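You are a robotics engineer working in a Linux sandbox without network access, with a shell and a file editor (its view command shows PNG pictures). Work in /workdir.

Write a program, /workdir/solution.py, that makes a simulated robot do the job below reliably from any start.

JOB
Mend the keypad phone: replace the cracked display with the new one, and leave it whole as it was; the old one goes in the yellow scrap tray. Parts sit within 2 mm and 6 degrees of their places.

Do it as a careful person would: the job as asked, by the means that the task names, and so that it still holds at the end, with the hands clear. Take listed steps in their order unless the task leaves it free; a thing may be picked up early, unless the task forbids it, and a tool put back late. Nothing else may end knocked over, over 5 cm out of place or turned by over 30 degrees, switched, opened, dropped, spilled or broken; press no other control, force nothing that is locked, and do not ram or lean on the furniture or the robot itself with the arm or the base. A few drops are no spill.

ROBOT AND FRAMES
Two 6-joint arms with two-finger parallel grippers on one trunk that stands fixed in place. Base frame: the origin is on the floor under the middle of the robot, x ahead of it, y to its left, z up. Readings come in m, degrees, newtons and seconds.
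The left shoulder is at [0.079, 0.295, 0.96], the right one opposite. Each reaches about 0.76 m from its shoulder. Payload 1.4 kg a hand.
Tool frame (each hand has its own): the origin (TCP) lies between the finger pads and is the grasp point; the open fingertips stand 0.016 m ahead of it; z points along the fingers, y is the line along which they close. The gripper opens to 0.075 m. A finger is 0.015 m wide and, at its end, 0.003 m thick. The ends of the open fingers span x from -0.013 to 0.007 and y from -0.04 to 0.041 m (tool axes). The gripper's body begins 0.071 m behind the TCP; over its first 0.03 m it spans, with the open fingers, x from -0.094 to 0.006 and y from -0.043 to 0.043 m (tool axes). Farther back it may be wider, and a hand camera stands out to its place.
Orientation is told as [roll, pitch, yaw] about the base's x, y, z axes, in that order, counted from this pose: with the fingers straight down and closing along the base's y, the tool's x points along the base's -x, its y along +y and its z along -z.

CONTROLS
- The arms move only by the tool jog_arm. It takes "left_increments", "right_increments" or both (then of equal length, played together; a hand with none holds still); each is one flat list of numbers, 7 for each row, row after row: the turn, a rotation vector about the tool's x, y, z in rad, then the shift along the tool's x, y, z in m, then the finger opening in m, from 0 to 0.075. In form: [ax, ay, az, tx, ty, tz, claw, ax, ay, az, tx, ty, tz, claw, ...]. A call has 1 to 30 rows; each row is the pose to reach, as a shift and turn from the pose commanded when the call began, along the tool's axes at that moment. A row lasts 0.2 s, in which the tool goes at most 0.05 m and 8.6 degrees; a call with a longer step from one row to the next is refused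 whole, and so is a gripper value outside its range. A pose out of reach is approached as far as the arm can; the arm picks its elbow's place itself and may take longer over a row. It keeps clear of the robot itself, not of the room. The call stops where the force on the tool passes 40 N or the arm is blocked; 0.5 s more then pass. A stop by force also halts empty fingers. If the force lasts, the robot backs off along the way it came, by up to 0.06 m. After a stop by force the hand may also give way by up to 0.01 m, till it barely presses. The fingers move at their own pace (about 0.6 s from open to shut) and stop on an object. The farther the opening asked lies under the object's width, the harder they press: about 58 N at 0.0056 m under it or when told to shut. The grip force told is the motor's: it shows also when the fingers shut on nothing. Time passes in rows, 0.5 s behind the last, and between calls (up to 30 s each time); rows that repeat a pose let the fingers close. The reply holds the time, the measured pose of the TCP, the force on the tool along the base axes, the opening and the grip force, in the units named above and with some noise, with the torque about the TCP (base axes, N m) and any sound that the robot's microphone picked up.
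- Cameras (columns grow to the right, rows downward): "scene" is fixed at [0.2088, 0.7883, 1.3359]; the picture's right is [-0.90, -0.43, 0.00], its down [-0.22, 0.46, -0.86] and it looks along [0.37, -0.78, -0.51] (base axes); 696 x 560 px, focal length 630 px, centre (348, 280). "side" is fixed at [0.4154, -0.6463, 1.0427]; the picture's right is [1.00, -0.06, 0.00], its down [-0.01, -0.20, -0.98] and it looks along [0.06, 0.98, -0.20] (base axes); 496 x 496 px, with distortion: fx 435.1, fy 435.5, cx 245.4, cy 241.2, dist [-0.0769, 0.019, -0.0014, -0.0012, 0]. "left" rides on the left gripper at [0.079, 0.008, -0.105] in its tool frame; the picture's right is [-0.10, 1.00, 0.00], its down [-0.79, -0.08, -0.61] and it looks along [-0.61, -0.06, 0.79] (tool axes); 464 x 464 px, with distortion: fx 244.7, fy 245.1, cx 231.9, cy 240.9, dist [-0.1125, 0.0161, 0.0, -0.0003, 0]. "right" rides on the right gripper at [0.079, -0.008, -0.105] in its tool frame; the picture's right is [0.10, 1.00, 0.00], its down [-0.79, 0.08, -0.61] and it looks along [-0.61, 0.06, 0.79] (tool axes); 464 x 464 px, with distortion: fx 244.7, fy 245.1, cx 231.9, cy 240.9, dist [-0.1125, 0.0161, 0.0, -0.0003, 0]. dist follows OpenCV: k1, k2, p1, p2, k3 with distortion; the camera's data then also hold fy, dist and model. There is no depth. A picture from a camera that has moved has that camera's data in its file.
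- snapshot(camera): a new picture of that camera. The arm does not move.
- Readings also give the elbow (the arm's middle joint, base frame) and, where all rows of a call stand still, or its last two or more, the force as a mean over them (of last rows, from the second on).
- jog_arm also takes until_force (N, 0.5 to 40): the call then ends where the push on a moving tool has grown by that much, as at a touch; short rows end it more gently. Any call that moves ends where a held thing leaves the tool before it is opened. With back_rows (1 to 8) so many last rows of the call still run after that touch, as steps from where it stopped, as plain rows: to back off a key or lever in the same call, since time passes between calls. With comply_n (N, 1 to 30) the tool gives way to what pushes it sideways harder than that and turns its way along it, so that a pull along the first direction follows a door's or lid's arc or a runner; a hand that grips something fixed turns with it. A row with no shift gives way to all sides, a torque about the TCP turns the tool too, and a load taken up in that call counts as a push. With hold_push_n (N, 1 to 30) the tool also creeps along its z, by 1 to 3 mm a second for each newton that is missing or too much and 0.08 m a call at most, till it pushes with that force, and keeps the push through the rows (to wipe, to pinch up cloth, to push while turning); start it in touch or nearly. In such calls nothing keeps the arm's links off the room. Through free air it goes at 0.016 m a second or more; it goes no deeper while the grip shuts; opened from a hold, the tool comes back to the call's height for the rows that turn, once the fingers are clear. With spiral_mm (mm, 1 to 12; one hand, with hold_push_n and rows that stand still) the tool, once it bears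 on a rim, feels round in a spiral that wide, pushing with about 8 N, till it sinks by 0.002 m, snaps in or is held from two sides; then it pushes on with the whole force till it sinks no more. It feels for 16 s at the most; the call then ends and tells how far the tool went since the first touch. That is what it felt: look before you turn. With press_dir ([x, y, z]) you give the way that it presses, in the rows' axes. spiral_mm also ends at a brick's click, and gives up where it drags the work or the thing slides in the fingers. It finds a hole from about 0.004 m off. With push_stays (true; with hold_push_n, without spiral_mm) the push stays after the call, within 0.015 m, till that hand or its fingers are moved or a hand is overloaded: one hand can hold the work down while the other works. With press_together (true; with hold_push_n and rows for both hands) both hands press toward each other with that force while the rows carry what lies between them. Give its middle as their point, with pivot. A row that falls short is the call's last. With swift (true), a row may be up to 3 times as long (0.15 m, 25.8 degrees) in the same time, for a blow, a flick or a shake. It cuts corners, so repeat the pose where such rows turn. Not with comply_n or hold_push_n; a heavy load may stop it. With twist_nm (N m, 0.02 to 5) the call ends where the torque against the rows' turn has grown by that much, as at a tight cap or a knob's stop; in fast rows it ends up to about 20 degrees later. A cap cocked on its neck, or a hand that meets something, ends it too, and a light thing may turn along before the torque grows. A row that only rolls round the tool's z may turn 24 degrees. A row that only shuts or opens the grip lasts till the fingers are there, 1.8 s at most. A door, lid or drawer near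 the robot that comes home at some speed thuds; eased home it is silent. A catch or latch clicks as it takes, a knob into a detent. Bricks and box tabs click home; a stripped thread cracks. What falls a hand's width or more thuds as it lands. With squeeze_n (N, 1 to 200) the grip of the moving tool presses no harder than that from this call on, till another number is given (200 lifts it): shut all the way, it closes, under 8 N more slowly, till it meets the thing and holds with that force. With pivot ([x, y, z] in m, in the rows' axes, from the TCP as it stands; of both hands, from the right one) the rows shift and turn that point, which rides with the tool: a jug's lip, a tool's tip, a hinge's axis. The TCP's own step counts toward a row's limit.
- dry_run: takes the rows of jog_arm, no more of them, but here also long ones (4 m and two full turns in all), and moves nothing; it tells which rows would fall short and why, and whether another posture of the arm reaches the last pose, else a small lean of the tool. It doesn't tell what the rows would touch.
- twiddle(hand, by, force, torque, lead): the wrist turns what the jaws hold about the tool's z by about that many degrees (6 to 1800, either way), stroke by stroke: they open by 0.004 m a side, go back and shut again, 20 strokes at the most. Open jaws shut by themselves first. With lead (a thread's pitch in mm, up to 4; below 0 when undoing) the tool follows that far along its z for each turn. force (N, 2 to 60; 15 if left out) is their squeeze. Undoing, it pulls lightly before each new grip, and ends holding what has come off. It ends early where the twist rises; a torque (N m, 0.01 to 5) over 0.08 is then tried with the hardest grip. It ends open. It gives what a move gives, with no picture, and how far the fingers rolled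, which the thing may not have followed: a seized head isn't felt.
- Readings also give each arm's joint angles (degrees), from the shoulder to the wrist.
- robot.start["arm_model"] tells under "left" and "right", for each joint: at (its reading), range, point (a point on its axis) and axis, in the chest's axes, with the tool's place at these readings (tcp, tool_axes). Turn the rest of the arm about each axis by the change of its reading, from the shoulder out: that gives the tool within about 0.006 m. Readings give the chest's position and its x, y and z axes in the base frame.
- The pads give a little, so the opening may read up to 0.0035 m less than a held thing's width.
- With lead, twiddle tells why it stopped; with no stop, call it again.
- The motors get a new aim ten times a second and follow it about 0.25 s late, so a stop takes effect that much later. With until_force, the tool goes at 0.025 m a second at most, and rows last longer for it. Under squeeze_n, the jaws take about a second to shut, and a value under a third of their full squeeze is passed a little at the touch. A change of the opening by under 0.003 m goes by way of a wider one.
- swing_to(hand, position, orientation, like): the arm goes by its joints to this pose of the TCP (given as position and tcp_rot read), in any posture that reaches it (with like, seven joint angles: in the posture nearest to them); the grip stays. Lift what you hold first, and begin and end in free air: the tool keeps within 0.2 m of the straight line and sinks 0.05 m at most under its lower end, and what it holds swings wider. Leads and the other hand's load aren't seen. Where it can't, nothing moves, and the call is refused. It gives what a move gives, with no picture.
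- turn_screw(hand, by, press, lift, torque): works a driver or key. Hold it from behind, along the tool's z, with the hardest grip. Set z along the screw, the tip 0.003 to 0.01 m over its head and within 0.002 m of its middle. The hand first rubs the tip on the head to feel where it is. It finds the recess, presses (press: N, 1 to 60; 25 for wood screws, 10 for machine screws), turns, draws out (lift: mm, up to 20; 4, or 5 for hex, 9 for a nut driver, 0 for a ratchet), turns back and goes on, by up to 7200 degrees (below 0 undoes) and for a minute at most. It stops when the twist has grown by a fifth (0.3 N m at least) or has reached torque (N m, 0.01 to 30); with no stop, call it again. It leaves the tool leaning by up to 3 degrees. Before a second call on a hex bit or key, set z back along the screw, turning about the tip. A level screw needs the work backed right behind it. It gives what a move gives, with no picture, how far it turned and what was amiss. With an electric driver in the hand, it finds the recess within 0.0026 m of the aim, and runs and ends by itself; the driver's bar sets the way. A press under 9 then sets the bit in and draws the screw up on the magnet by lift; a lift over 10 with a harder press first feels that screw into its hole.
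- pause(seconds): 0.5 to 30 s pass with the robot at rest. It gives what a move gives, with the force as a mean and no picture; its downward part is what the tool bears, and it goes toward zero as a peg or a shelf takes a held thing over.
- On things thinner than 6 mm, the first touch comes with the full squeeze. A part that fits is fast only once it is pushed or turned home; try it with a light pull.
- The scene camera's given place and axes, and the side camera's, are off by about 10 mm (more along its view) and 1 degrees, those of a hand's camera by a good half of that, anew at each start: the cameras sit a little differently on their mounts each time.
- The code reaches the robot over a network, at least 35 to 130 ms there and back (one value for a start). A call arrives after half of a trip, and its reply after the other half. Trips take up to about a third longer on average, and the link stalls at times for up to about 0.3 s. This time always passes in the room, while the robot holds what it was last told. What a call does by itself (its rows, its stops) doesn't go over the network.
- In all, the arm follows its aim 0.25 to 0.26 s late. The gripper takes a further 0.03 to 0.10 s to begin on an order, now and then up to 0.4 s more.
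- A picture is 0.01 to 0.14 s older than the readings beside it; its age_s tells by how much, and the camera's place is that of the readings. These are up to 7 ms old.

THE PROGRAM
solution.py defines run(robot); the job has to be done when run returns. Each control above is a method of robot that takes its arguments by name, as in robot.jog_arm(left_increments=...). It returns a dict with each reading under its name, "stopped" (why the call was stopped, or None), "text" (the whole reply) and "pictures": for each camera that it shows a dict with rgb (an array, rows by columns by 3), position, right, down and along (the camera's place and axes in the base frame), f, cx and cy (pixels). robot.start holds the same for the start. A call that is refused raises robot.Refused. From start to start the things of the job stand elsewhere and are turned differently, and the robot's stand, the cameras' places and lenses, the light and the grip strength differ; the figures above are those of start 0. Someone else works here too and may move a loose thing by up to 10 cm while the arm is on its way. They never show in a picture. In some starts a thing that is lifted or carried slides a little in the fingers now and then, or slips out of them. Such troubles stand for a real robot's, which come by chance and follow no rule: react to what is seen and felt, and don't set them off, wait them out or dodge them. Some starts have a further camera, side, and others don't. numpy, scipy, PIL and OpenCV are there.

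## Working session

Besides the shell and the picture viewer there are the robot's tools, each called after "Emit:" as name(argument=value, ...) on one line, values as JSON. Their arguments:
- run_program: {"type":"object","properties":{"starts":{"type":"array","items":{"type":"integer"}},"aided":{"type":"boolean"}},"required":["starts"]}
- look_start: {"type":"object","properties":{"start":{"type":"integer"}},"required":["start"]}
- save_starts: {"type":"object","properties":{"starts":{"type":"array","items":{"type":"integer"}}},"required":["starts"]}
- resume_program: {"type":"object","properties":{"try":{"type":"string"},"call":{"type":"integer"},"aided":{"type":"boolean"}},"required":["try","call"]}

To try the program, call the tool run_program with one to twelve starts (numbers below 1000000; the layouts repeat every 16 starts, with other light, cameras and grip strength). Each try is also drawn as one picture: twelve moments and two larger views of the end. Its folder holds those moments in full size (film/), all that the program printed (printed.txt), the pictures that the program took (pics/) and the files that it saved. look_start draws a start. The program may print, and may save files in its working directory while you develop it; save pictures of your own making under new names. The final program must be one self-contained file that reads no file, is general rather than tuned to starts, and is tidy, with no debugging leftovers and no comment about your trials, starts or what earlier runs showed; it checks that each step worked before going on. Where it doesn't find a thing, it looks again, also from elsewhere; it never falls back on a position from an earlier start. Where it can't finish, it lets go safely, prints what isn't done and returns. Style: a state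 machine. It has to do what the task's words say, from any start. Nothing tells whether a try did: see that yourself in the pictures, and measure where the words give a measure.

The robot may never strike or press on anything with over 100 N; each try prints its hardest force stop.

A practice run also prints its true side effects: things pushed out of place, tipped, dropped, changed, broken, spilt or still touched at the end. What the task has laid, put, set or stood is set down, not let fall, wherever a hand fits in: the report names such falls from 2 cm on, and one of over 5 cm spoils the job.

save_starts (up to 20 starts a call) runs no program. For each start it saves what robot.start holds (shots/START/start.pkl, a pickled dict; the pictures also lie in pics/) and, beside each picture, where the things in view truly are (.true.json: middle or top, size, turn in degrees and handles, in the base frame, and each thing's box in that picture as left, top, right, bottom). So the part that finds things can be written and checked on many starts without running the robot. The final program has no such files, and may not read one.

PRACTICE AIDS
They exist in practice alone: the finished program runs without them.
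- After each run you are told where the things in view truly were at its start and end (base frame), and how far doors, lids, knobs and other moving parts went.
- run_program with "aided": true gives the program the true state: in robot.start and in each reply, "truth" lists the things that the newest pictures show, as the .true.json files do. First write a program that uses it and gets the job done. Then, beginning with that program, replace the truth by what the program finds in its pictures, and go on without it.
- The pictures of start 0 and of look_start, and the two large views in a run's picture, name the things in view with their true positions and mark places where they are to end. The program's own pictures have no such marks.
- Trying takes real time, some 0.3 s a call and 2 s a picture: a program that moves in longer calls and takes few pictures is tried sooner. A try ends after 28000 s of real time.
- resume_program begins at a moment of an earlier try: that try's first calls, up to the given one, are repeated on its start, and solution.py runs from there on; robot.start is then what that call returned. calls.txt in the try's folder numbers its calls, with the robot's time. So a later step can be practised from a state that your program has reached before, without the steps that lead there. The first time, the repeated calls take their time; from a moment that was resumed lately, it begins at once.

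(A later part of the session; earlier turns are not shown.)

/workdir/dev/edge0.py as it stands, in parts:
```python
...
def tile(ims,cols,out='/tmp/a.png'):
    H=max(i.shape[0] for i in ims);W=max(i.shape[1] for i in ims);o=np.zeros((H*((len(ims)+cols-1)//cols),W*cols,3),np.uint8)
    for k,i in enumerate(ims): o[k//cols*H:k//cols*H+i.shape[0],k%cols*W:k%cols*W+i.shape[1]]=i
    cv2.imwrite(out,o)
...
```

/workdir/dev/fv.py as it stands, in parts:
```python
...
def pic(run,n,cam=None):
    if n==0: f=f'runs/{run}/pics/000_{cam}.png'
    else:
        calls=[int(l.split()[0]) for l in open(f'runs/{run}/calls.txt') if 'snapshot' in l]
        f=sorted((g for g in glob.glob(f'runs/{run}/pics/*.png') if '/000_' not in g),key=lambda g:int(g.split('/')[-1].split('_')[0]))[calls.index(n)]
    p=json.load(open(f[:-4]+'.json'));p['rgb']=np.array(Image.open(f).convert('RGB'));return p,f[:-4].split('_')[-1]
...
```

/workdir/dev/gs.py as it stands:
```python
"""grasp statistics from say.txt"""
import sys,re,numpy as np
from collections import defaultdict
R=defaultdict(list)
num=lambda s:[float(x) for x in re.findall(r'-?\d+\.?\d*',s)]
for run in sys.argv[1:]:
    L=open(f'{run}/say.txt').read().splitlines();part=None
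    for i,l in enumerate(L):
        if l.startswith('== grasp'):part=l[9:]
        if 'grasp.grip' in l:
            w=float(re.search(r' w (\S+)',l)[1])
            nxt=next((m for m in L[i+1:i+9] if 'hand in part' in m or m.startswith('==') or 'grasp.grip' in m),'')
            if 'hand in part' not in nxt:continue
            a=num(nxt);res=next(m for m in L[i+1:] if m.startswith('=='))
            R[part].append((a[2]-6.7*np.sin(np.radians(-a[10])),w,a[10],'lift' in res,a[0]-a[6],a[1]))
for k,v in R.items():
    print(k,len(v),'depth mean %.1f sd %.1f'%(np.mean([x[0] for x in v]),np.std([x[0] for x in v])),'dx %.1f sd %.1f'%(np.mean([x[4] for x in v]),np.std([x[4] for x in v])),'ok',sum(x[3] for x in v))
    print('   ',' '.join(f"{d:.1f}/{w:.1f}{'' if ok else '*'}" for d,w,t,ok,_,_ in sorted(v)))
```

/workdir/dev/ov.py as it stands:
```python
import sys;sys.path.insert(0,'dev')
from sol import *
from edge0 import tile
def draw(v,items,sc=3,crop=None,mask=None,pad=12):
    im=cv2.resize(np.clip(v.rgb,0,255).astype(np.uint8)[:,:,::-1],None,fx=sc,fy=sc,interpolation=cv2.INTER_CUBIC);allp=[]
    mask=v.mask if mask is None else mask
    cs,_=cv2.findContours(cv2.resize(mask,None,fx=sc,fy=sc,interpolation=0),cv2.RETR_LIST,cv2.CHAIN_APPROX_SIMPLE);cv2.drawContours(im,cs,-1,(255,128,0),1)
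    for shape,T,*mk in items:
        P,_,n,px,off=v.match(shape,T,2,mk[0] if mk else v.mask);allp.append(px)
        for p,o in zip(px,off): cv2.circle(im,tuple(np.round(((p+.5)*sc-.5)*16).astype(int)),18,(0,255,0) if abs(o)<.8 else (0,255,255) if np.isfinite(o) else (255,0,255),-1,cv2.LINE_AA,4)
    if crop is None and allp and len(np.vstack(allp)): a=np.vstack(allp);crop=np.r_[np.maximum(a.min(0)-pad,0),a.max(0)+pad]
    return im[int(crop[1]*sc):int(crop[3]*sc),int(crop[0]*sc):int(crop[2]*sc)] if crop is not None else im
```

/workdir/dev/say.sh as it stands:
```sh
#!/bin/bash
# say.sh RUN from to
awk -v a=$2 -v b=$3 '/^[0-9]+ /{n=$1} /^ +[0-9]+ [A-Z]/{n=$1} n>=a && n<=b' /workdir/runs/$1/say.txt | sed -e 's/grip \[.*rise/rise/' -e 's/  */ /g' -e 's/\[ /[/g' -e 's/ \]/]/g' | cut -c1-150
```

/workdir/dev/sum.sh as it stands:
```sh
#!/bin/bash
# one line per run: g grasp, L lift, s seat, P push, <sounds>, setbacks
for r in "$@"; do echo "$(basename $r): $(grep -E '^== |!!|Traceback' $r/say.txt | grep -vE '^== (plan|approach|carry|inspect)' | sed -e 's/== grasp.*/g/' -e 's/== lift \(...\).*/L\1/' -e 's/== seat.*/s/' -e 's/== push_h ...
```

```bash
cd /workdir; dev/sum.sh runs/026*; python3 dev/gs.py runs/026*; grep -n "== carry cracked" runs/026_start5/say.txt | head -2; awk '/== carry cracked/{f=1} f' runs/026_start5/say.txt | sed -e 's/grip \[.*rise/rise/' -e 's/  */ /g' -e 's/\[ /[/g' -e 's/ \]/]/g' | cut -c1-135 | head -90
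```

```text
026_start0:  g Lcov <pop> d | g g <pop> Ldis d | g <pop> Lcra d {search cracked display} | g Lnew s P <snap> | g Ldis s P <snap> | g Lcov s P <snap> | {finish } 
026_start13:  g Lcov <pop> d | g Ldis <pop> d | g Lcra <pop> d | g Lnew s P <snap> | g Ldis s P <snap> | g Lcov s P <snap> | {finish } 
026_start2:  g Lcov <pop> d | g Ldis <pop> d | g Lcra <pop> d | g Lnew s P <snap>    !! 99 jog_arm [] stopped in row 6 (left hand): the held thing left the tool; the commanded pose is now the measured one {the arm stopped: stopped in row 6 (left hand): the held thing left the tool; the commanded pose is now the measured one} {recover new display} {search new display} g <pop> Lnew s P <snap>    !! 123 jog_arm [] stopped in row 6 (left hand): the held thing left the tool; the commanded pose is now the measured one {the arm stopped: stopped in row 6 (left hand): the held thing left the tool; the commanded pose is now the measured one} {recover new display} {search new display} g Lnew    !! 138 jog_arm [] stopped in row 5 (left hand): the held thing left the tool; the commanded pose is now the measured one {the arm stopped: stopped in row 5 (left hand): the held thing left the tool; the commanded pose is now the measured one} {recover new display} {search new display} g g Lnew <pop> s P <snap> | g Ldis s P <snap> | g Lcov s P <snap> | {finish } 
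026_start4:  g Lcov <pop> d | g Ldis <pop> d | g g Lcra <pop> d    !! 84 jog_arm [] stopped in row 13 (left hand): the held thing left the tool; the commanded pose is now the measured one {the arm stopped: stopped in row 13 (left hand): the held thing left the tool; the commanded pose is now the measured one} {recover cracked display} {search cracked display} {search cracked display} g Lcra d | g Lnew s P {the new display catches on its way down} {recover new display} s P {the new display catches on its way down} {recover new display} s P {the new display catches on its way down} {recover new display} s P {the new display catches on its way down} {recover new display} s P {the new display catches on its way down} {recover new display} s P {the new display catches on its way down} {recover new display} s P {the new display catches on its way down} {recover new display} s P {the new display catches on its way down} {recover new display} s P    !! 258 jog_arm [] stopped in row 6 (left hand): the held thing left the tool; the commanded pose is now the measured one {the arm stopped: stopped in row 6 (left hand): the held thing left the tool; the commanded pose is now the measured one} {finish new display} {Not done: the new display is not put in its place on the phone.} {Not done: the display frame is not put in its place on the phone.} {Not done: the cover is not put in its place on the phone.} 
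026_start5:  g Lcov <pop> d | g Ldis <pop> d | g Lcra <pop> d g {search cracked display} {search cracked display} {The cracked display is not to be found.} {finish cracked display} {Not done: the cracked display is not put in its place on the scrap tray.} {Not done: the new display is not put in its place on the phone.} {Not done: the display frame is not put in its place on the phone.} {Not done: the cover is not put in its place on the phone.} 
026_start9:  g Lcov <pop> d | g <pop> Ldis d | g <pop> Lcra d g Lcra d | g Lnew s P <snap> <pop> g Lnew s P <snap> | g Ldis s P <snap> <pop> g Ldis s P <snap> | g Lcov s P <snap> | {finish } 
cover 10 depth mean 3.7 sd 0.7 dx -0.2 sd 1.7 ok 10
    2.3/47.3 2.7/46.7 3.3/47.3 3.3/47.1 3.7/46.7 3.9/47.6 4.0/46.7 4.2/46.9 4.4/46.9 4.7/47.0
display frame 12 depth mean 2.3 sd 1.0 dx -0.3 sd 1.0 ok 11
    0.8/39.4 1.4/39.4 1.6/39.3 1.7/39.2 1.7/39.2 1.7/39.2 2.2/39.1 2.6/39.0 2.7/39.0 3.0/39.1 3.2/39.3 4.6/39.2*
cracked display 9 depth mean 2.1 sd 1.1 dx 0.9 sd 1.8 ok 8
    1.0/33.2 1.4/33.0 1.5/32.8 1.5/32.8 2.2/33.5 2.2/33.0 2.2/33.3 2.4/33.2 4.9/33.1*
new display 10 depth mean 2.1 sd 0.8 dx -1.1 sd 1.6 ok 9
    0.8/32.6 1.3/33.1 1.7/33.1 1.9/33.1 2.0/32.9 2.0/32.9 2.2/32.9 2.6/33.3 3.3/33.0 3.7/32.8*
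131:== carry cracked display
== carry cracked display
64 l carry.travel t 129.2 [478.9 -50.8 48.8 -0. -20.5 -54.2] err [-1.5 -1.3 0.8] lag [1.2 1.6 4.8] F [0.6, -0.4, 0.5] w 33.2 el 55
 65 DISPLAY reach 15 OK 59/62 x1 d [-0.7 -0.2 0.7 -0.1 -0.4 0.1] 0.1
 held [2.3 0.3 2.6 0.2 -20.3 -0.4]
 65 SPARES_MAT reach 35 OK 75/75 x4 d [13.3 18.2 1.8 -1.2 -0.7 -0.4] 0.3
== set_down cracked display
66 l set_down.creep t 133.3 [481.9 -51. 16.2 0.2 -20.2 -54.] err [-0.3 0.8 1.5] lag [2.3 -0.8 8.5] F [-1.8, 0.4, 1.4] w 33.2 el 58
 67 DISPLAY reach 15 OK 60/62 x1 d [0.2 0.1 -0.1 -0. -0.1 -0.1] 0.0
 held [2.1 0.1 2.8 0.2 -20.2 -0.3]
 67 SPARES_MAT reach 8 OK 67/67 x1 d [1.2 1. -0.6 -0.3 0. 0.2] 0.0
68 l set_down.creep t 136.1 [481.1 -50.9 3.2 0.1 -20.1 -53.8] err [-0.6 0.4 0.5] lag [1.9 -0.9 7.4] F [1.1, -0.3, 0.6] w 33.2 el 60
69 l touch_down.press t 138.2 [480. -49.5 0.6 0.1 -19.9 -53.8] lag [14.7 -12.3 20.9] F [3.3, -3.8, 3.1] w 33.2 el 61
70 l touch_down.press t 138.9 [480.2 -49.1 0.2 0.1 -19.9 -53.8] lag [16. -13.2 22.9] F [2.3, -2.7, 6.3] w 33.2 el 61
71 l let_go.press t 139.9 [480.6 -48.8 0.1 0.1 -19.9 -53.8] lag [13. -10.5 18.7] F [0.0, -0.3, 5.1] w 33.2 el 61
72 l let_go.grip t 141.1 [477.5 -50.6 0.2 -0.5 -19.8 -53.7] lag [9.9 -12.3 18.7] F [0.2, -0.3, 4.6] w 42.8 el 61
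73 l relax.press t 143.0 [478.4 -51.3 2.2 -0.4 -20. -53.8] lag [-0.6 0.6 -0.4] F [0.7, -1.0, -0.2] w 43.0 el 61
74 l let_go.move t 145.7 [476.6 -50. 43. -0.5 -19.4 -53.7] err [-2.1 -0.7 -5.] lag [-3.2 2.4 -12.] F [0.0, -0.3, -1.0] w 43.0 el 57
 75 SPARES_MAT reach 35 OK 88/88 x1 d [0.5 -0. 1.2 0.1 -0.1 0.2] 0.0
 75 DISPLAY reach 20 OK 118/118 x1 d [0.5 -0.1 0.2 0.3 -0.2 -0.2] 0.0
 hand in part [-0.1 -4.2 44. -0.8 -19.4 -0.2] rise -5.6 lean [0.3 2.3 0.]
== plan cracked display
76 l withdraw.move t 147.9 [473.3 -47.7 58.4 -0.8 -18.8 -53.7] err [-3.5 -1.1 -4.6] lag [-4.2 3.1 -11.6] F [-1.9, 0.5, -2.3] w 43.0 el 
77 l withdraw.travel t 153.2 [268.5 369.8 198.1 0. 0.1 -0.3] err [-1.5 -0.2 -1.9] lag [-1. -2.3 -5.6] F [-1.6, -2.1, -3.0] w 43.0 el 11
== approach cracked display
78 r approach.travel t 157.3 [479.9 -47.3 58.1 0.2 0.3 -53.7] err [-0.1 0.1 2.1] lag [2.8 -1.9 5.2] F [-6.4, -3.2, -0.4] w 43.0 el 54
 79 SPARES_MAT reach 35 OK 72/72 x4 d [1.2 8.1 0.4 -0.3 -2. 1.2] 0.2
 79 DISPLAY reach 25 OK 118/118 x1 d [-0.7 0.5 0.8 0. -0.5 0.1] 0.1
 hand in part [9.6 -5. 56.1 -1.7 2.1 -1.4] rise -3.6 lean [1.1 1.7 0.]
== grasp cracked display
80 r grasp.creep t 161.7 [478.9 -35.8 14.6 0.4 -0.1 -52.3] err [0.1 1.2 2.5] lag [3.2 1.9 8.9] F [-0.2, 1.0, 1.3] w 43.0 el 60
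 81 SPARES_MAT reach 8 OK 53/53 x1 d [0.3 0.2 0.2 -0. -0.4 -0.1] 0.0
 81 DISPLAY reach 6 FAIL 26/118 uneven x4 d [0.6 5.2 3. 0.3 0.1 0.3] 0.1
 hand in part [-0.3 1.4 15.3 -0.2 0.5 0.1] rise -4.4 lean [1.3 2.1 0.]
== search cracked display
82 r travel.move t 163.1 [478. -37.1 45.4 -0.4 0.2 -52.4] err [0.7 -1.8 -2.6] lag [-2.6 -2.5 -9.1] F [-0.4, 0.2, -1.2] w 43.0 el 57
83 r search.travel t 166.2 [449. -37.5 107.7 -0.2 -9.8 -0.1] err [0.8 -1. -2.3] lag [0.3 -1.9 -5.4] F [3.6, 2.4, 0.8] w 43.0 el 65
84 r search.grip t 167.3 [448.7 -37.7 107.3 -0.3 -9.9 0.2] lag [-0. -2.1 -5.8] F [2.1, 0.8, 0.1] w 74.9 el 66
 85 SPARES_MAT reach 35 OK 58/58 x1 d [0.6 2. 1.3 0.6 -0.3 -0.3] 0.1
 85 DISPLAY reach 120 OK 114/118 x4 d [-46. -76.1 12.4 1.7 -2.2 58.9] 0.8
 hand in part [62.7 4.4 91.2 -2.8 -7.7 -5.9] rise -6.0 lean [0.9 2.7 0.]
== plan cracked display
== approach cracked display
86 r approach.travel t 170.1 [389.9 -48.2 54.7 1.7 -1.8 6.5] err [0. -1.7 -1.3] lag [0.7 -4.3 -4.2] F [0.8, -0.1, -1.2] w 42.8 el 84
 87 SPARES_MAT reach 35 OK 78/78 x1 d [-1.7 -2.7 -0.9 0.2 -0.1 0.3] 0.0
 87 DISPLAY reach 25 FAIL 117/118 x6 d [0.1 0.1 -0.4 -0.7 1.1 -0.2] 0.2
 hand in part [3. 2.9 43.2 -0.2 0.5 -0.2] rise -5.1 lean [0.8 2.9 0.]
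== search cracked display
88 r search.travel t 171.7 [388.1 -49.7 110.5 -0.3 0.2 -0.2] err [-0.3 -0.1 0.5] lag [-2.8 1.2 -5.] F [-2.3, -1.8, -2.0] w 42.8 el 75
89 r search.grip t 172.9 [388.6 -49.9 110.6 -0.3 0.2 -0.3] lag [-2.3 1. -4.9] F [-0.4, -0.2, -0.8] w 75.0 el 75
 90 SPARES_MAT reach 35 OK 88/88 x1 d [1.2 -3.9 -0.9 0. 0.3 -0.2] 0.0
 90 DISPLAY reach 120 FAIL 109/118 x13 d [1.5 -3.7 13.1 -0.5 -0.5 -0.6] 2.4
 hand in part [2.2 6.4 99.3 -2.3 1.9 -6.9] rise -4.2 lean [0.6 2.7 -0.]
91 r withdraw.move t 176.2 [387.8 -49.5 111.8 -0.4 0. -0.3] err [-0.7 0.5 -0.1] lag [-0.7 0.5 -0.1] F [-1.1, -0.5, -1.2] w 75.0 el 75
92 r withdraw.travel t 179.6 [269.1 -321.9 201.4 -0.2 0.2 0.1] err [-0.9 -1.9 1.4] lag [2.6 0. 0.5] F [2.0, 1.3, 0.0] w 75.0 el 114
93 l search.travel t 183.4 [386.8 61.2 107.9 -0. 0.2 -0.1] err [-1.6 0.8 -2.1] lag [0.1 1.6 0.4] F [-6.3, 3.9, 0.2] w 43.0 el 78
94 l search.grip t 184.6 [387.1 61.3 108.8 0.1 0.2 0.3] lag [0.4 1.7 1.3] F [-3.9, 3.1, 0.1] w 75.1 el 78
 95 VICE reach 35 OK 132/136 x4 d [-3.9 -10.9 -6.6 -0.2 1.1 -0.2] 0.3
 95 DISPLAY reach 120 FAIL 118/118 x13 d [-23.6 -119.9 13.4 0.5 0.2 -1.3] 2.9
 hand in part [13.5 117.1 97.3 -1.6 1. -6.3] rise -1.0 lean [1.1 1.5 0.]
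96 l withdraw.move t 188.7 [388.2 61.6 113.6 0.1 -1. 0.4] err [1.2 0.3 0.1] lag [1.2 0.3 0.1] F [0.4, -0.2, -0.3] w 75.1 el 77
97 l withdraw.travel t 192.6 [269. 370.2 200.5 -0.1 0.2 0.] err [-1. 0.2 0.5] lag [-0.5 -1.9 -3.2] F [0.4, -1.4, -0.7] w 75.1 el 113
98 r search.travel t 195.4 [389.8 -161.2 109.8 0. -0.2 -0.1] err [1.4 -1.6 -0.2] lag [-0.3 -4.8 2.2] F [-3.8, -3.0, -0.2] w 75.0 el 94
99 r search.grip t 196.4 [390. -161.1 109.8 0. -0.3 -0.1] lag [-0.1 -4.7 2.2] F [-2.5, -2.2, -0.3] w 75.0 el 94
 100 SPARES_MAT reach 35 OK 88/88 x1 d [4.7 -1. -3.1 -0.6 -0. 0.3] 0.0
 100 DISPLAY reach 120 FAIL 95/118 x13 d [19.3 105.1 12.1 4. -0.5 0.6] 2.5
 hand in part [-14.2 -104.1 103.2 -1.3 1.8 -7.] rise -2.1 lean [1.2 2.6 0.]
101 r search.travel t 201.0 [296.9 -51.8 110.6 -0.3 0.2 0.] err [-1.4 -2.2 0.6] lag [-0.6 -2.1 2.7] F [-2.6, -3.5, -0.3] w 75.0 el 100
102 r search.grip t 201.9 [297. -51.7 110.7 -0.3 0.1 0.1] lag [-0.6 -2. 2.8] F [-2.5, -1.4, 0.0] w 75.0 el 100
 103 SPARES_MAT reach 35 OK 75/75 x1 d [-7.2 0.4 0.7 0. 0.1 -0.2] 0.0
 103 DISPLAY reach 120 FAIL 101/118 x13 d [89. -14.1 12.6 -0.2 -1.6 -0.4] 2.5
 hand in part [-86.7 14.8 100.7 -2.2 2. -6.7] rise -3.0 lean [1.1 2.5 0.]
104 r search.travel t 206.3 [426.2 -49.5 110.8 -0.3 -9.8 0.4] err [-2.1 0. 0.8] lag [-2.8 3.2 3.7] F [1.6, 1.4, 0.5] w 75.0 el 77
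105 r search.grip t 207.3 [426.7 -49.9 110.6 -0.3 -9.8 0.3] lag [-2.3 2.8 3.5] F [-1.3, -0.6, 0.0] w 75.0 el 77
 106 SPARES_MAT reach 35 OK 88/88 x1 d [3.4 3.8 2.3 0.4 -0.4 -0.4] 0.0
 106 DISPLAY reach 120 FAIL 117/118 x13 d [-67.5 7.8 12.4 0.3 -0.7 -0.5] 2.2
 hand in part [39.5 -1.6 94.5 -2.7 -7.4 -5.7] rise -5.5 lean [0.9 3. 0.]
== The cracked display is not to be found.
== finish cracked display
107 r withdraw.move t 210.5 [425.4 -49.7 108. -0.9 -9.3 0.5] err [-1.1 0.5 -0.3] lag [-1.1 0.5 -0.3] F [-2.1, -1.0, -0.4] w 75.0 el 77
108 r withdraw.travel t 214.1 [268.9 -319.5 199.9 0.1 0. 0.2] err [-1.1 0.5 -0.1] lag [2.2 0.6 -1.] F [0.5, 0.8, 0.7] w 75.0 el 115
== Not done: the cracked display is not put in its place on the scrap tray.
== Not done: the new display is not put in its place on the phone.
== Not done: the display frame is not put in its place on the phone.
== Not done: the cover is not put in its place on the phone.
```

```bash
cd /workdir; cat > dev/pv.py <<'EOF'
"""raw pictures: pv.py RUN call ..."""
from fv import *
ims=[]
for n in sys.argv[2:]:
    im=np.ascontiguousarray(pic(sys.argv[1],int(n))[0]['rgb'][...,::-1]);im=cv2.resize(im,(464,464*im.shape[0]//im.shape[1]));cv2.putText(im,n,(4,18),0,.6,(0,0,255),2);ims.append(im)
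tile(ims,3)
EOF
python3 dev/pv.py 026_start5 79 81 85 90 95 106
```

```text
(no output)
```

View /tmp/a.png

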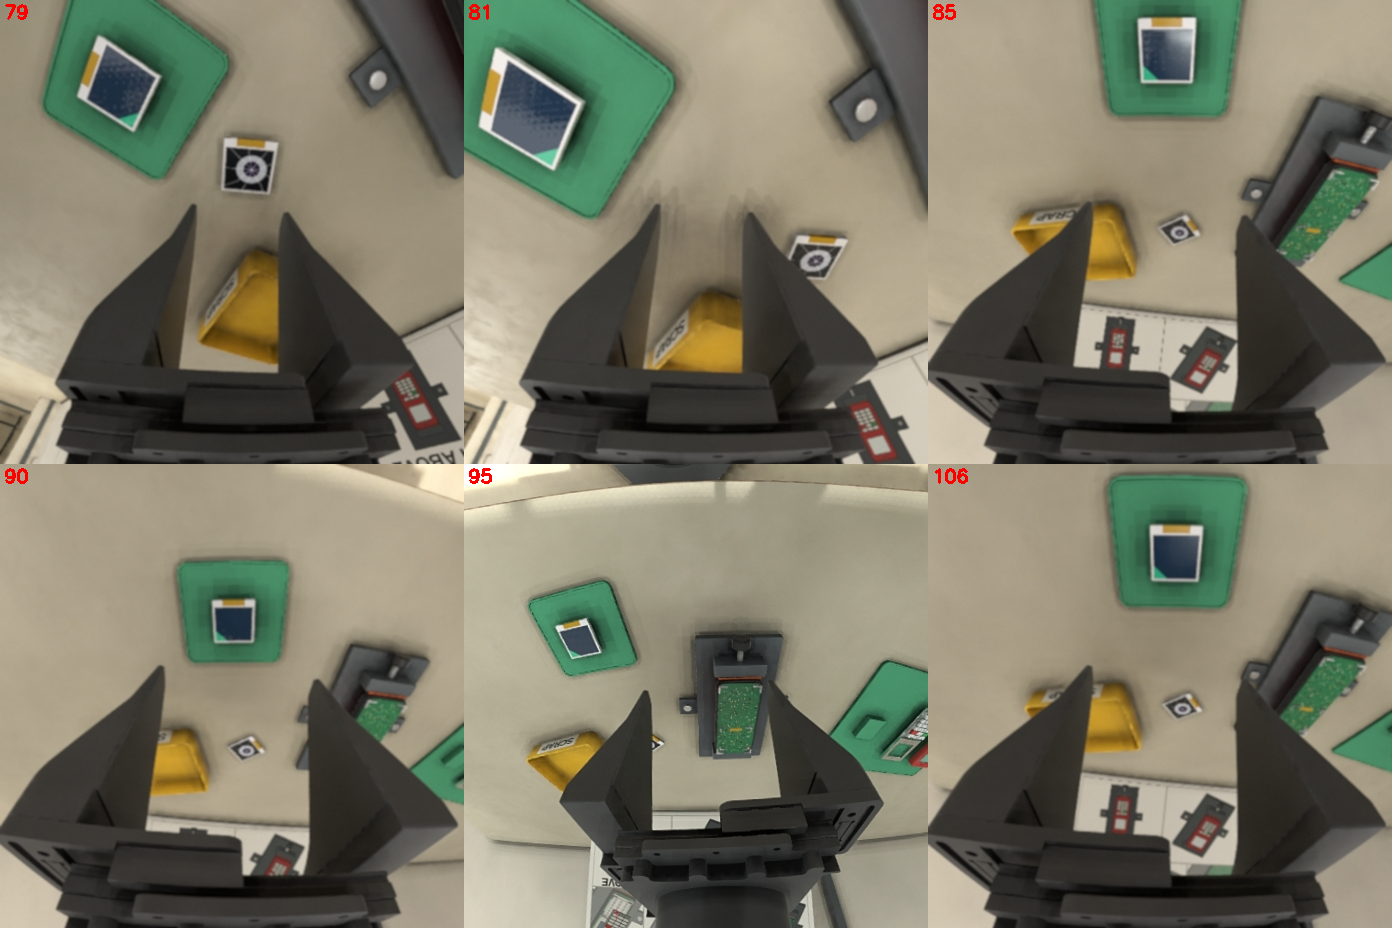

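```bash
cd /workdir; echo START2; dev/say.sh 026_start2 93 100 | cut -c1-140; dev/say.sh 026_start2 121 123| cut -c1-140; dev/say.sh 026_start2 134 138| cut -c1-140; echo START9; grep -B4 -A2 "heard: pop" runs/026_start9/say.txt | tail -15 | sed -e 's/  */ /g' | cut -c1-140
```

```text
START2
93 l seat.creep t 149.4 [415.4 92.1 40.9 0.2 1.1 1.5] err [1.7 -0.5 0.4] lag [3.8 -1.5 5.9] F [0.3, 0.3, 0.3] w 33.1 el 81
 94 DISPLAY reach 15 OK 57/64 x1 d [-0.2 -0.1 -0. -0.1 0.9 -0.3] 0.0
 held [-1.1 -0.1 1.5 0.5 0.5 -1.]
 94 VICE reach 8 OK 135/147 x1 d [0.1 -1.2 0. -0.1 0.2 -0.1] 0.0
 seat error [1.1 0.3 4.1 -0.2 0.4 -0.2]
== push_home new display
 seat error [1.1 0.3 4.1 -0.2 0.4 -0.2]
 !! 95 jog_arm ['heard: snap'] None
95 l push_home.press t 152.6 [414. 91.7 36.9 0.6 1.2 1.5] lag [3. -5.2 11.4] F [0.3, 0.5, 3.2] w 33.1 el 81
96 l let_go.press t 153.4 [413.5 90.8 36.9 0.6 1.3 1.4] lag [2.1 -4.1 10.1] F [-0.9, 1.5, 3.8] w 33.1 el 81
97 l let_go.grip t 154.7 [413.5 91.1 35.3 0.5 1.2 1.4] lag [2.1 -3.8 8.5] F [-0.4, 0.6, 3.4] w 44.5 el 82
98 l relax.press t 155.9 [413.2 91.2 36.2 0.5 1.3 1.4] lag [-0.6 0.5 -0.4] F [-1.8, 0.0, 0.0] w 44.5 el 82
 !! 99 jog_arm [] stopped in row 6 (left hand): the held thing left the tool; the commanded pose is now the measured one
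100 swing [415.9 90.4 817.] [-1.2 -1.5 1.6] -> [415.9 89.7 817.6] [-1.3, -1.6, 1.6] 158.8
100 l let_go.move t 158.8 [416.3 89.4 61.8 0.1 0.7 1.6] err [3.1 -1.9 -1.2] lag [0. -0.7 0.6] F [-0.2, 0.9, -0.2] w 43.3 el 79
== the arm stopped: stopped in row 6 (left hand): the held thing left the tool; the commanded pose is now the measured one
== recover new display
== search new display
121 l let_go.grip t 186.7 [414.6 92.1 34. -0.1 0.1 2.7] lag [2. -3.6 7.4] F [0.0, 0.0, 3.4] w 44.1 el 84
122 l relax.press t 187.9 [414.1 91.4 34.9 -0.2 0.1 2.7] lag [-0.9 -0.2 -0.4] F [0.1, 0.0, -0.2] w 44.1 el 83
 !! 123 jog_arm [] stopped in row 6 (left hand): the held thing left the tool; the commanded pose is now the measured one
134 l grasp.nudge t 203.2 [414.2 92.2 38.3 0.2 0.2 2.7] lag [-0.3 -0.1 3.7] F [-2.9, 0.4, 0.8] w 43.2 el 83
135 l relax.press t 204.2 [414.1 91.7 39.7 0.2 0.2 2.7] lag [-0.5 -0.1 0.1] F [-2.5, 0.9, 0.2] w 43.2 el 83
136 l grasp.grip t 205.8 [414.2 91.5 39.8 0.3 0.1 2.6] lag [-0.4 -0.2 0.2] F [-0.2, 0.9, 1.2] w 33.0 el 83
 137 VICE reach 8 OK 136/147 x1 d [-0.3 -0.5 0.4 0.1 0. -0.] 0.0
 137 DISPLAY reach 6 OK 63/66 x1 d [0.2 -0.1 -0.1 0. -0.1 0.] 0.0
 hand in part [-0.8 0.1 3.3 0.6 0.3 0.1] rise -1.2 lean [-0.2 2.6 -0.]
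== lift new display
 !! 138 jog_arm [] stopped in row 5 (left hand): the held thing left the tool; the commanded pose is now the measured one
START9
 seat error [ 0.1 -0.4 3.5 0.5 0.3 0.5]
 !! 123 jog_arm ['heard: snap'] None
123 l push_home.press t 227.2 [515.1 152.8 37.9 0.6 -7.5 -0.5] lag [ 8.6 -2.3 16.5] F [-1.0, 1.2, 5.0] w 33.1 el 56
124 l let_go.press t 228.3 [515.2 152.8 38. 0.6 -7.5 -0.4] lag [ 5.8 -2.1 13.2] F [-3.1, 0.8, 4.3] w 33.1 el 56
 !! 125 jog_arm ['heard: pop'] None
125 l let_go.grip t 229.5 [514.7 152.8 36.8 0.6 -7.4 -0.4] lag [ 5.4 -2.1 12. ] F [-1.9, 0.5, 2.8] w 44.1 el 56
126 l relax.press t 230.9 [515.3 152.2 38.2 0.5 -7.2 -0.4] lag [-0.1 -0.4 -0.3] F [-4.2, 1.5, -1.0] w 42.9 el 55
--
 seat error [-0.8 -0.5 5.7 0.2 0.2 -0.2]
171 l push_home.creep t 294.4 [505.6 153.4 39.1 -1. -7.4 -2.4] err [ 0.2 -0.4 2.4] lag [ 2.3 -1.1 8.6] F [-1.6, 0.7, 2.6] w 39.4 el 61
 !! 172 jog_arm ['heard: snap'] None
172 l push_home.press t 297.6 [505.7 153.5 36.9 -0.8 -7.4 -2.4] lag [ 8.6 -3.5 16.7] F [-2.9, 0.9, 4.7] w 39.4 el 61
 !! 173 jog_arm ['heard: pop'] None
173 l let_go.press t 298.6 [505.9 153.6 37.3 -0.8 -7.5 -2.4] lag [ 5.9 -2.3 13. ] F [0.4, -0.1, 3.5] w 39.4 el 61
174 l let_go.grip t 299.8 [503.3 154.4 31.3 -0.7 -6.7 -2.4] lag [ 3.3 -1.5 7. ] F [-0.4, -0.1, 1.3] w 52.9 el 61
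```

```bash
cd /workdir; dev/say.sh 026_start4 76 90 | cut -c1-140; n=$(grep -A1 -m1 "== seat new" runs/026_start4/say.txt | tail -1 | cut -d' ' -f1); dev/say.sh 026_start4 $((n-5)) $((n+14)) | cut -c1-140
```

```text
76 l lift.move t 118.8 [519.4 37.4 57.4 0.5 -11.9 2.9] err [-1.6 1.2 -5.2] lag [-2.9 1.9 -12.] F [-0.8, 0.0, -0.1] w 33.3 el 52
== carry cracked display
77 l carry.travel t 122.3 [502.1 -102.5 46.6 -0.1 -28.1 -42.3] err [-1.1 0.2 -1.4] lag [0.1 4.3 1.8] F [-6.6, 6.2, -0.2] w 33.3 el 58
 78 DISPLAY reach 15 OK 66/66 x1 d [-0.4 0. 0.7 0. -0.7 0.2] 0.0
 held [2.5 0.1 2.8 0.1 -11.8 -0.2]
 78 TRAY reach 35 OK 77/79 x7 d [14.9 -24.4 7.4 -0.6 0.4 0.3] 0.4
79 l travel.move t 125.2 [500.9 -99.2 42. 0.7 -27.2 -42.5] err [-3.4 1.5 -6.] lag [-2.8 4.5 -13.4] F [0.4, -1.1, -2.7] w 33.3 el 58
80 l carry.travel t 126.4 [518.9 -127.4 48.5 0.2 -28.2 -43.3] err [0.1 -0.2 0.5] lag [3.7 1.2 5.3] F [-8.2, 8.3, -0.2] w 33.3 el 35
 81 DISPLAY reach 15 OK 65/67 x1 d [-0.2 0.1 0.2 -0.1 0.3 0.3] 0.0
 held [2.7 -0.1 2.6 0.2 -12.1 -0.5]
 81 TRAY reach 35 OK 54/81 x16 d [34.1 -35.3 -12.5 -1.7 0.3 -1.6] 0.9
== carry cracked display
82 l carry.travel t 132.6 [343.7 -122. 44.9 0.6 -11.5 2.4] err [-0.2 1.5 -3.1] lag [3.5 1.8 -6.4] F [3.1, -4.4, -1.0] w 33.3 el 66
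 83 DISPLAY reach 15 OK 63/66 x1 d [0.2 -0.1 -0.4 0.2 0.1 -0.3] 0.0
 held [2.5 0. 3. 0. -12.1 -0.2]
 83 SPARES_MAT reach 35 OK 36/36 x7 d [-42. 25.9 12.7 0.4 -0.7 -1.8] 0.2
== set_down cracked display
 !! 84 jog_arm [] stopped in row 13 (left hand): the held thing left the tool; the commanded pose is now the measured one
85 swing [341.3 -122. 785.5] [-7.9 -12.8 4.4] -> [341.4 -122. 785.3] [-7.9, -12.8, 4.4] 137.4
85 l set_down.creep t 137.4 [344.8 -123.8 16.8 -0.2 -12.2 2.8] err [1.1 -0.4 1.8] lag [0.1 0. -0.2] F [0.1, 1.0, -0.4] w 21.2 el 68
== the arm stopped: stopped in row 13 (left hand): the held thing left the tool; the commanded pose is now the measured one
== recover cracked display
86 l still_holds.grip t 138.4 [344.8 -123.8 16.8 -0.2 -12.2 2.8] lag [0.1 0. -0.2] F [0.1, 0.2, 0.1] w 21.2 el 68
== search cracked display
87 l withdraw.move t 139.9 [344.4 -121.8 59.6 0.2 -11.9 2.7] err [-0.4 2. -3.4] lag [-1.4 3.2 -10.] F [-0.2, 0.3, -1.5] w 21.2 el 64
88 l withdraw.travel t 145.4 [269.5 369.9 198.6 0.1 0.5 0.1] err [-0.5 -0.1 -1.4] lag [0.4 -2.2 -0.9] F [-2.4, -2.0, -1.9] w 21.2 el 114
89 r search.travel t 148.3 [340.3 -123.9 109.2 0.3 0.7 -0.4] err [-2. 0. -0.8] lag [-3.2 -3.6 1.4] F [-3.7, -2.6, -0.5] w 75.0 el 99
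90 r search.grip t 149.3 [340.4 -123.8 109.3 0.3 0.7 -0.3] lag [-3.1 -3.5 1.5] F [-2.4, -1.8, -0.2] w 75.0 el 99
132 l grasp.grip t 224.4 [405.2 -136.7 18. -1.3 -13.5 2.4] lag [0.5 0.2 -0.3] F [-2.0, 1.0, -0.5] w 33.3 el 41
 133 SPARES_MAT reach 8 OK 58/75 x5 d [0.1 0.3 0.9 -1.3 -0.7 0.1] 0.2
 133 DISPLAY reach 6 OK 55/64 x3 d [9.5 -4.4 1. 0.1 -1.7 1.] 0.1
 hand in part [-5.5 -0.6 4. 0.2 -10.1 -1.] rise -14.7 lean [2.6 7. 0.1]
== lift new display
134 l lift.move t 227.0 [405.3 -135.9 42.1 0. -12.8 2.1] err [0.4 0.7 1.1] lag [-0.6 1.9 -6.] F [-0.2, 1.3, -1.3] w 33.3 el 37
== carry new display
135 l carry.travel t 229.7 [514.5 37.5 64.7 0.1 -10.5 1.9] err [1.1 2.2 1.7] lag [1.9 0.5 5.4] F [-8.7, 4.8, 0.1] w 33.3 el 54
 136 DISPLAY reach 15 OK 41/57 x5 d [-4.5 -0.9 4.7 0.1 -0.3 -0.5] 0.2
 held [-1. 0.3 -0.7 0.1 -9.9 -0.5]
 136 VICE reach 35 OK 156/156 x1 d [-0.7 2.6 -6.6 1.3 0.7 -0.] 0.1
== seat new display
137 l seat.creep t 234.3 [520.9 35.5 40.2 -0.4 -10.5 2.4] err [2.8 -2.1 1.9] lag [1.3 -1.1 5.3] F [-2.9, 1.5, 0.8] w 33.3 el 51
 138 DISPLAY reach 15 OK 57/57 x1 d [-1.2 0.1 0.8 0.1 2. -0.3] 0.0
 held [0.2 0.2 -1.4 0.1 -11.8 -0.2]
 138 VICE reach 8 OK 151/152 x1 d [0.3 -1.5 -0.3 0.1 -0.1 0.] 0.1
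 seat error [0.9 -0.4 7.1 -0.5 1.4 -0.4]
== push_home new display
 seat error [0.9 -0.4 7.1 -0.5 1.4 -0.4]
139 l push_home.creep t 236.5 [521.5 34.7 38.8 -0.5 -11.9 2.9] err [1.9 -1.3 5.2] lag [0.4 -0.3 1.3] F [6.0, -3.2, 0.8] w 33.3 el 54
140 l push_home.press t 240.7 [520.6 36.5 36.5 -0.3 -11.5 3.] lag [15.5 -8.6 23.4] F [2.2, -2.2, 4.2] w 33.3 el 54
 seat error [1. 0.5 3. -0.4 0.3 0.]
141 l push_home.press t 244.1 [520.2 37.1 34.9 -0.3 -11.3 3.1] lag [24.2 -15. 35.7] F [-1.9, 0.3, 8.1] w 33.3 el 54
 seat error [0.6 1.1 1.4 -0.4 0.5 0.1]
142 l push_home.press t 247.5 [519.5 36.5 33.9 -0.3 -11.4 3.1] lag [32.6 -21.6 47.7] F [-0.1, 0.0, 11.9] w 33.3 el 55
 seat error [-0.1 0.6 0.4 -0.4 0.4 0.1]
143 l relax.press t 251.5 [521.5 35.8 38.3 -0.5 -11.8 3.1] lag [0.7 0.2 2.3] F [0.3, -0.3, 1.4] w 33.3 el 54
 144 DISPLAY reach 15 OK 57/57 x1 d [-0.5 0. 0.4 0.1 0.3 -0.1] 0.0
 held [0.7 0.2 -1.9 0. -12.1 -0.1]
 144 VICE reach 8 OK 150/150 x1 d [-0.3 0.1 0.6 -0. 0. -0.] 0.0
 seat error [1.3 0. 4.8 -0.4 0.3 0.1]
== the new display catches on its way down
== recover new display
145 l still_holds.grip t 252.7 [521.5 35.8 37.9 -0.5 -11.9 3.1] lag [0.7 0.2 2.4] F [0.7, -1.4, 0.5] w 33.3 el 54
== carry new display
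146 l travel.move t 253.9 [520.1 36.8 59.9 -0.1 -11.4 3.] err [-1.4 1.1 -3.1] lag [-2.7 1.7 -10.] F [-2.7, 0.8, -0.7] w 33.3 el 51
147 l carry.travel t 254.8 [520.1 36.5 59.7 0.1 -12. 2.9] err [0.4 0.4 -3.3] lag [-0.6 2.2 -7.1] F [7.3, -4.8, -0.1] w 33.3 el 52
 148 DISPLAY reach 15 OK 42/57 x5 d [-0.1 0.1 0.5 -0.1 -1.3 0.3] 0.2
 held [0.7 0.2 -2.4 0.1 -10.9 -0.4]
 148 VICE reach 35 OK 153/154 x1 d [0. -1.2 1.1 -0. -0.2 -0.1] 0.1
== seat new display
149 l seat.creep t 258.9 [519.5 35. 37.7 0.1 -11. 2.6] err [-0.2 0.3 1.1] lag [-1.3 0.9 5.] F [-6.1, 2.9, 0.3] w 33.3 el 52
 150 DISPLAY reach 15 OK 57/57 x1 d [-0.2 -0. -0.2 0.1 1.3 -0.2] 0.0
 held [1. 0.2 -2.1 -0. -12.2 -0.2]
 150 VICE reach 8 OK 151/151 x1 d [-0.4 0.4 -1.7 -0. 0.1 0.] 0.0
 seat error [-0.1 0. 6.8 0.2 1.1 -0.1]
== push_home new display
 seat error [-0.1 0. 6.8 0.2 1.1 -0.1]
151 l push_home.creep t 261.1 [521.1 34.7 39. -0.3 -12.4 2.7] err [1.4 -0.5 6.1] lag [-0.1 0.5 2.3] F [7.6, -4.5, 1.1] w 33.3 el 56
```

```bash
cd /workdir; python3 dev/fv.py 026_start4 81:TRAY 83:SPARES_MAT 133:SPARES_MAT 133:DISPLAY 136:DISPLAY 148:DISPLAY; dev/say.sh 026_start4 121 132 | cut -c1-140
```

```text
 121 TRAY reach 35 OK 70/71 x1 d [0.1 1.7 0.6 0.2 0.3 0.] 0.0
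 121 DISPLAY reach 20 OK 118/118 x1 d [1.5 -0.8 -2.8 -0.4 7.6 -0.2] 0.0
 hand in part [-5. -0.8 37.2 -0.2 -6.2 -0.6] rise 0.9 lean [-1.4 -3.4 0.]
== advance cracked display
== plan new display
122 r withdraw.move t 203.5 [507.8 -124.6 58.5 -0.2 -9.2 20.2] err [-3.7 -0.1 -4.5] lag [-4.9 -1.9 -10.9] F [-4.9, -2.4, -1.4] w 42.9 el 52
123 r withdraw.travel t 207.4 [267.7 -319.9 200.6 -0.1 0.3 -0.5] err [-2.3 0.1 0.6] lag [1.1 2. -0.6] F [3.4, 0.9, 1.1] w 42.9 el 112
== approach new display
124 l approach.travel t 212.9 [404.9 -107.6 57.1 -0.2 -11.9 0.1] err [-0.5 0. 1.1] lag [1.3 -0.3 5.] F [-5.4, 7.2, -0.4] w 43.3 el 51
 125 SPARES_MAT reach 35 OK 83/85 x4 d [-2.8 -21.2 -1.3 1.1 -0.5 2.1] 0.2
 125 DISPLAY reach 25 OK 118/118 x1 d [-0.8 0.1 -1.5 0.4 -0. -0.2] 0.0
 hand in part [4.2 22.3 45.6 -1.7 -11.4 -1.7] rise -13.2 lean [2.2 6.2 0.1]
== grasp new display
126 l grasp.creep t 217.1 [401.2 -129.1 29. -0. -12.1 2.] err [-0.1 1. 0.8] lag [1.1 -0.6 4.9] F [-3.9, 4.1, -0.7] w 43.3 el 42
 127 SPARES_MAT reach 8 OK 78/79 x1 d [0.1 -1.6 0.2 0.1 0.6 -0.] 0.0
 127 DISPLAY reach 6 OK 118/118 x1 d [-0.8 -0.1 -0.5 -0.1 -0.8 0.2] 0.0
 hand in part [0.1 2.9 17.2 -0.3 -11.8 -0.2] rise -13.4 lean [2.7 5.8 0.2]
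128 l grasp.creep t 219.8 [403.3 -135. 22.9 -0.6 -13.3 2.3] err [2.2 -3.3 5.8] lag [1.4 -2. 9.3] F [0.1, 0.1, 1.9] w 43.3 el 41
 129 SPARES_MAT reach 8 OK 75/76 x1 d [0.1 -0.6 0.3 0.3 0. 0.1] 0.0
 129 DISPLAY reach 6 OK 118/118 x1 d [-0.1 0.1 -0. -0.5 -0.1 -0.3] 0.0
 hand in part [2.1 -2.6 10.6 -0.7 -12.4 0.2] rise -13.7 lean [2.5 5.5 0.1]
130 l grasp.nudge t 221.4 [403.7 -135.5 15.9 -1.1 -13.4 2.3] lag [1.8 -2.6 9.4] F [1.3, -1.1, 2.0] w 43.3 el 42
131 l relax.press t 222.8 [404.5 -135.4 14.3 -1. -13.3 2.5] lag [-0.2 1.5 -4.] F [4.3, -5.0, 0.3] w 43.3 el 41
132 l grasp.grip t 224.4 [405.2 -136.7 18. -1.3 -13.5 2.4] lag [0.5 0.2 -0.3] F [-2.0, 1.0, -0.5] w 33.3 el 41
```

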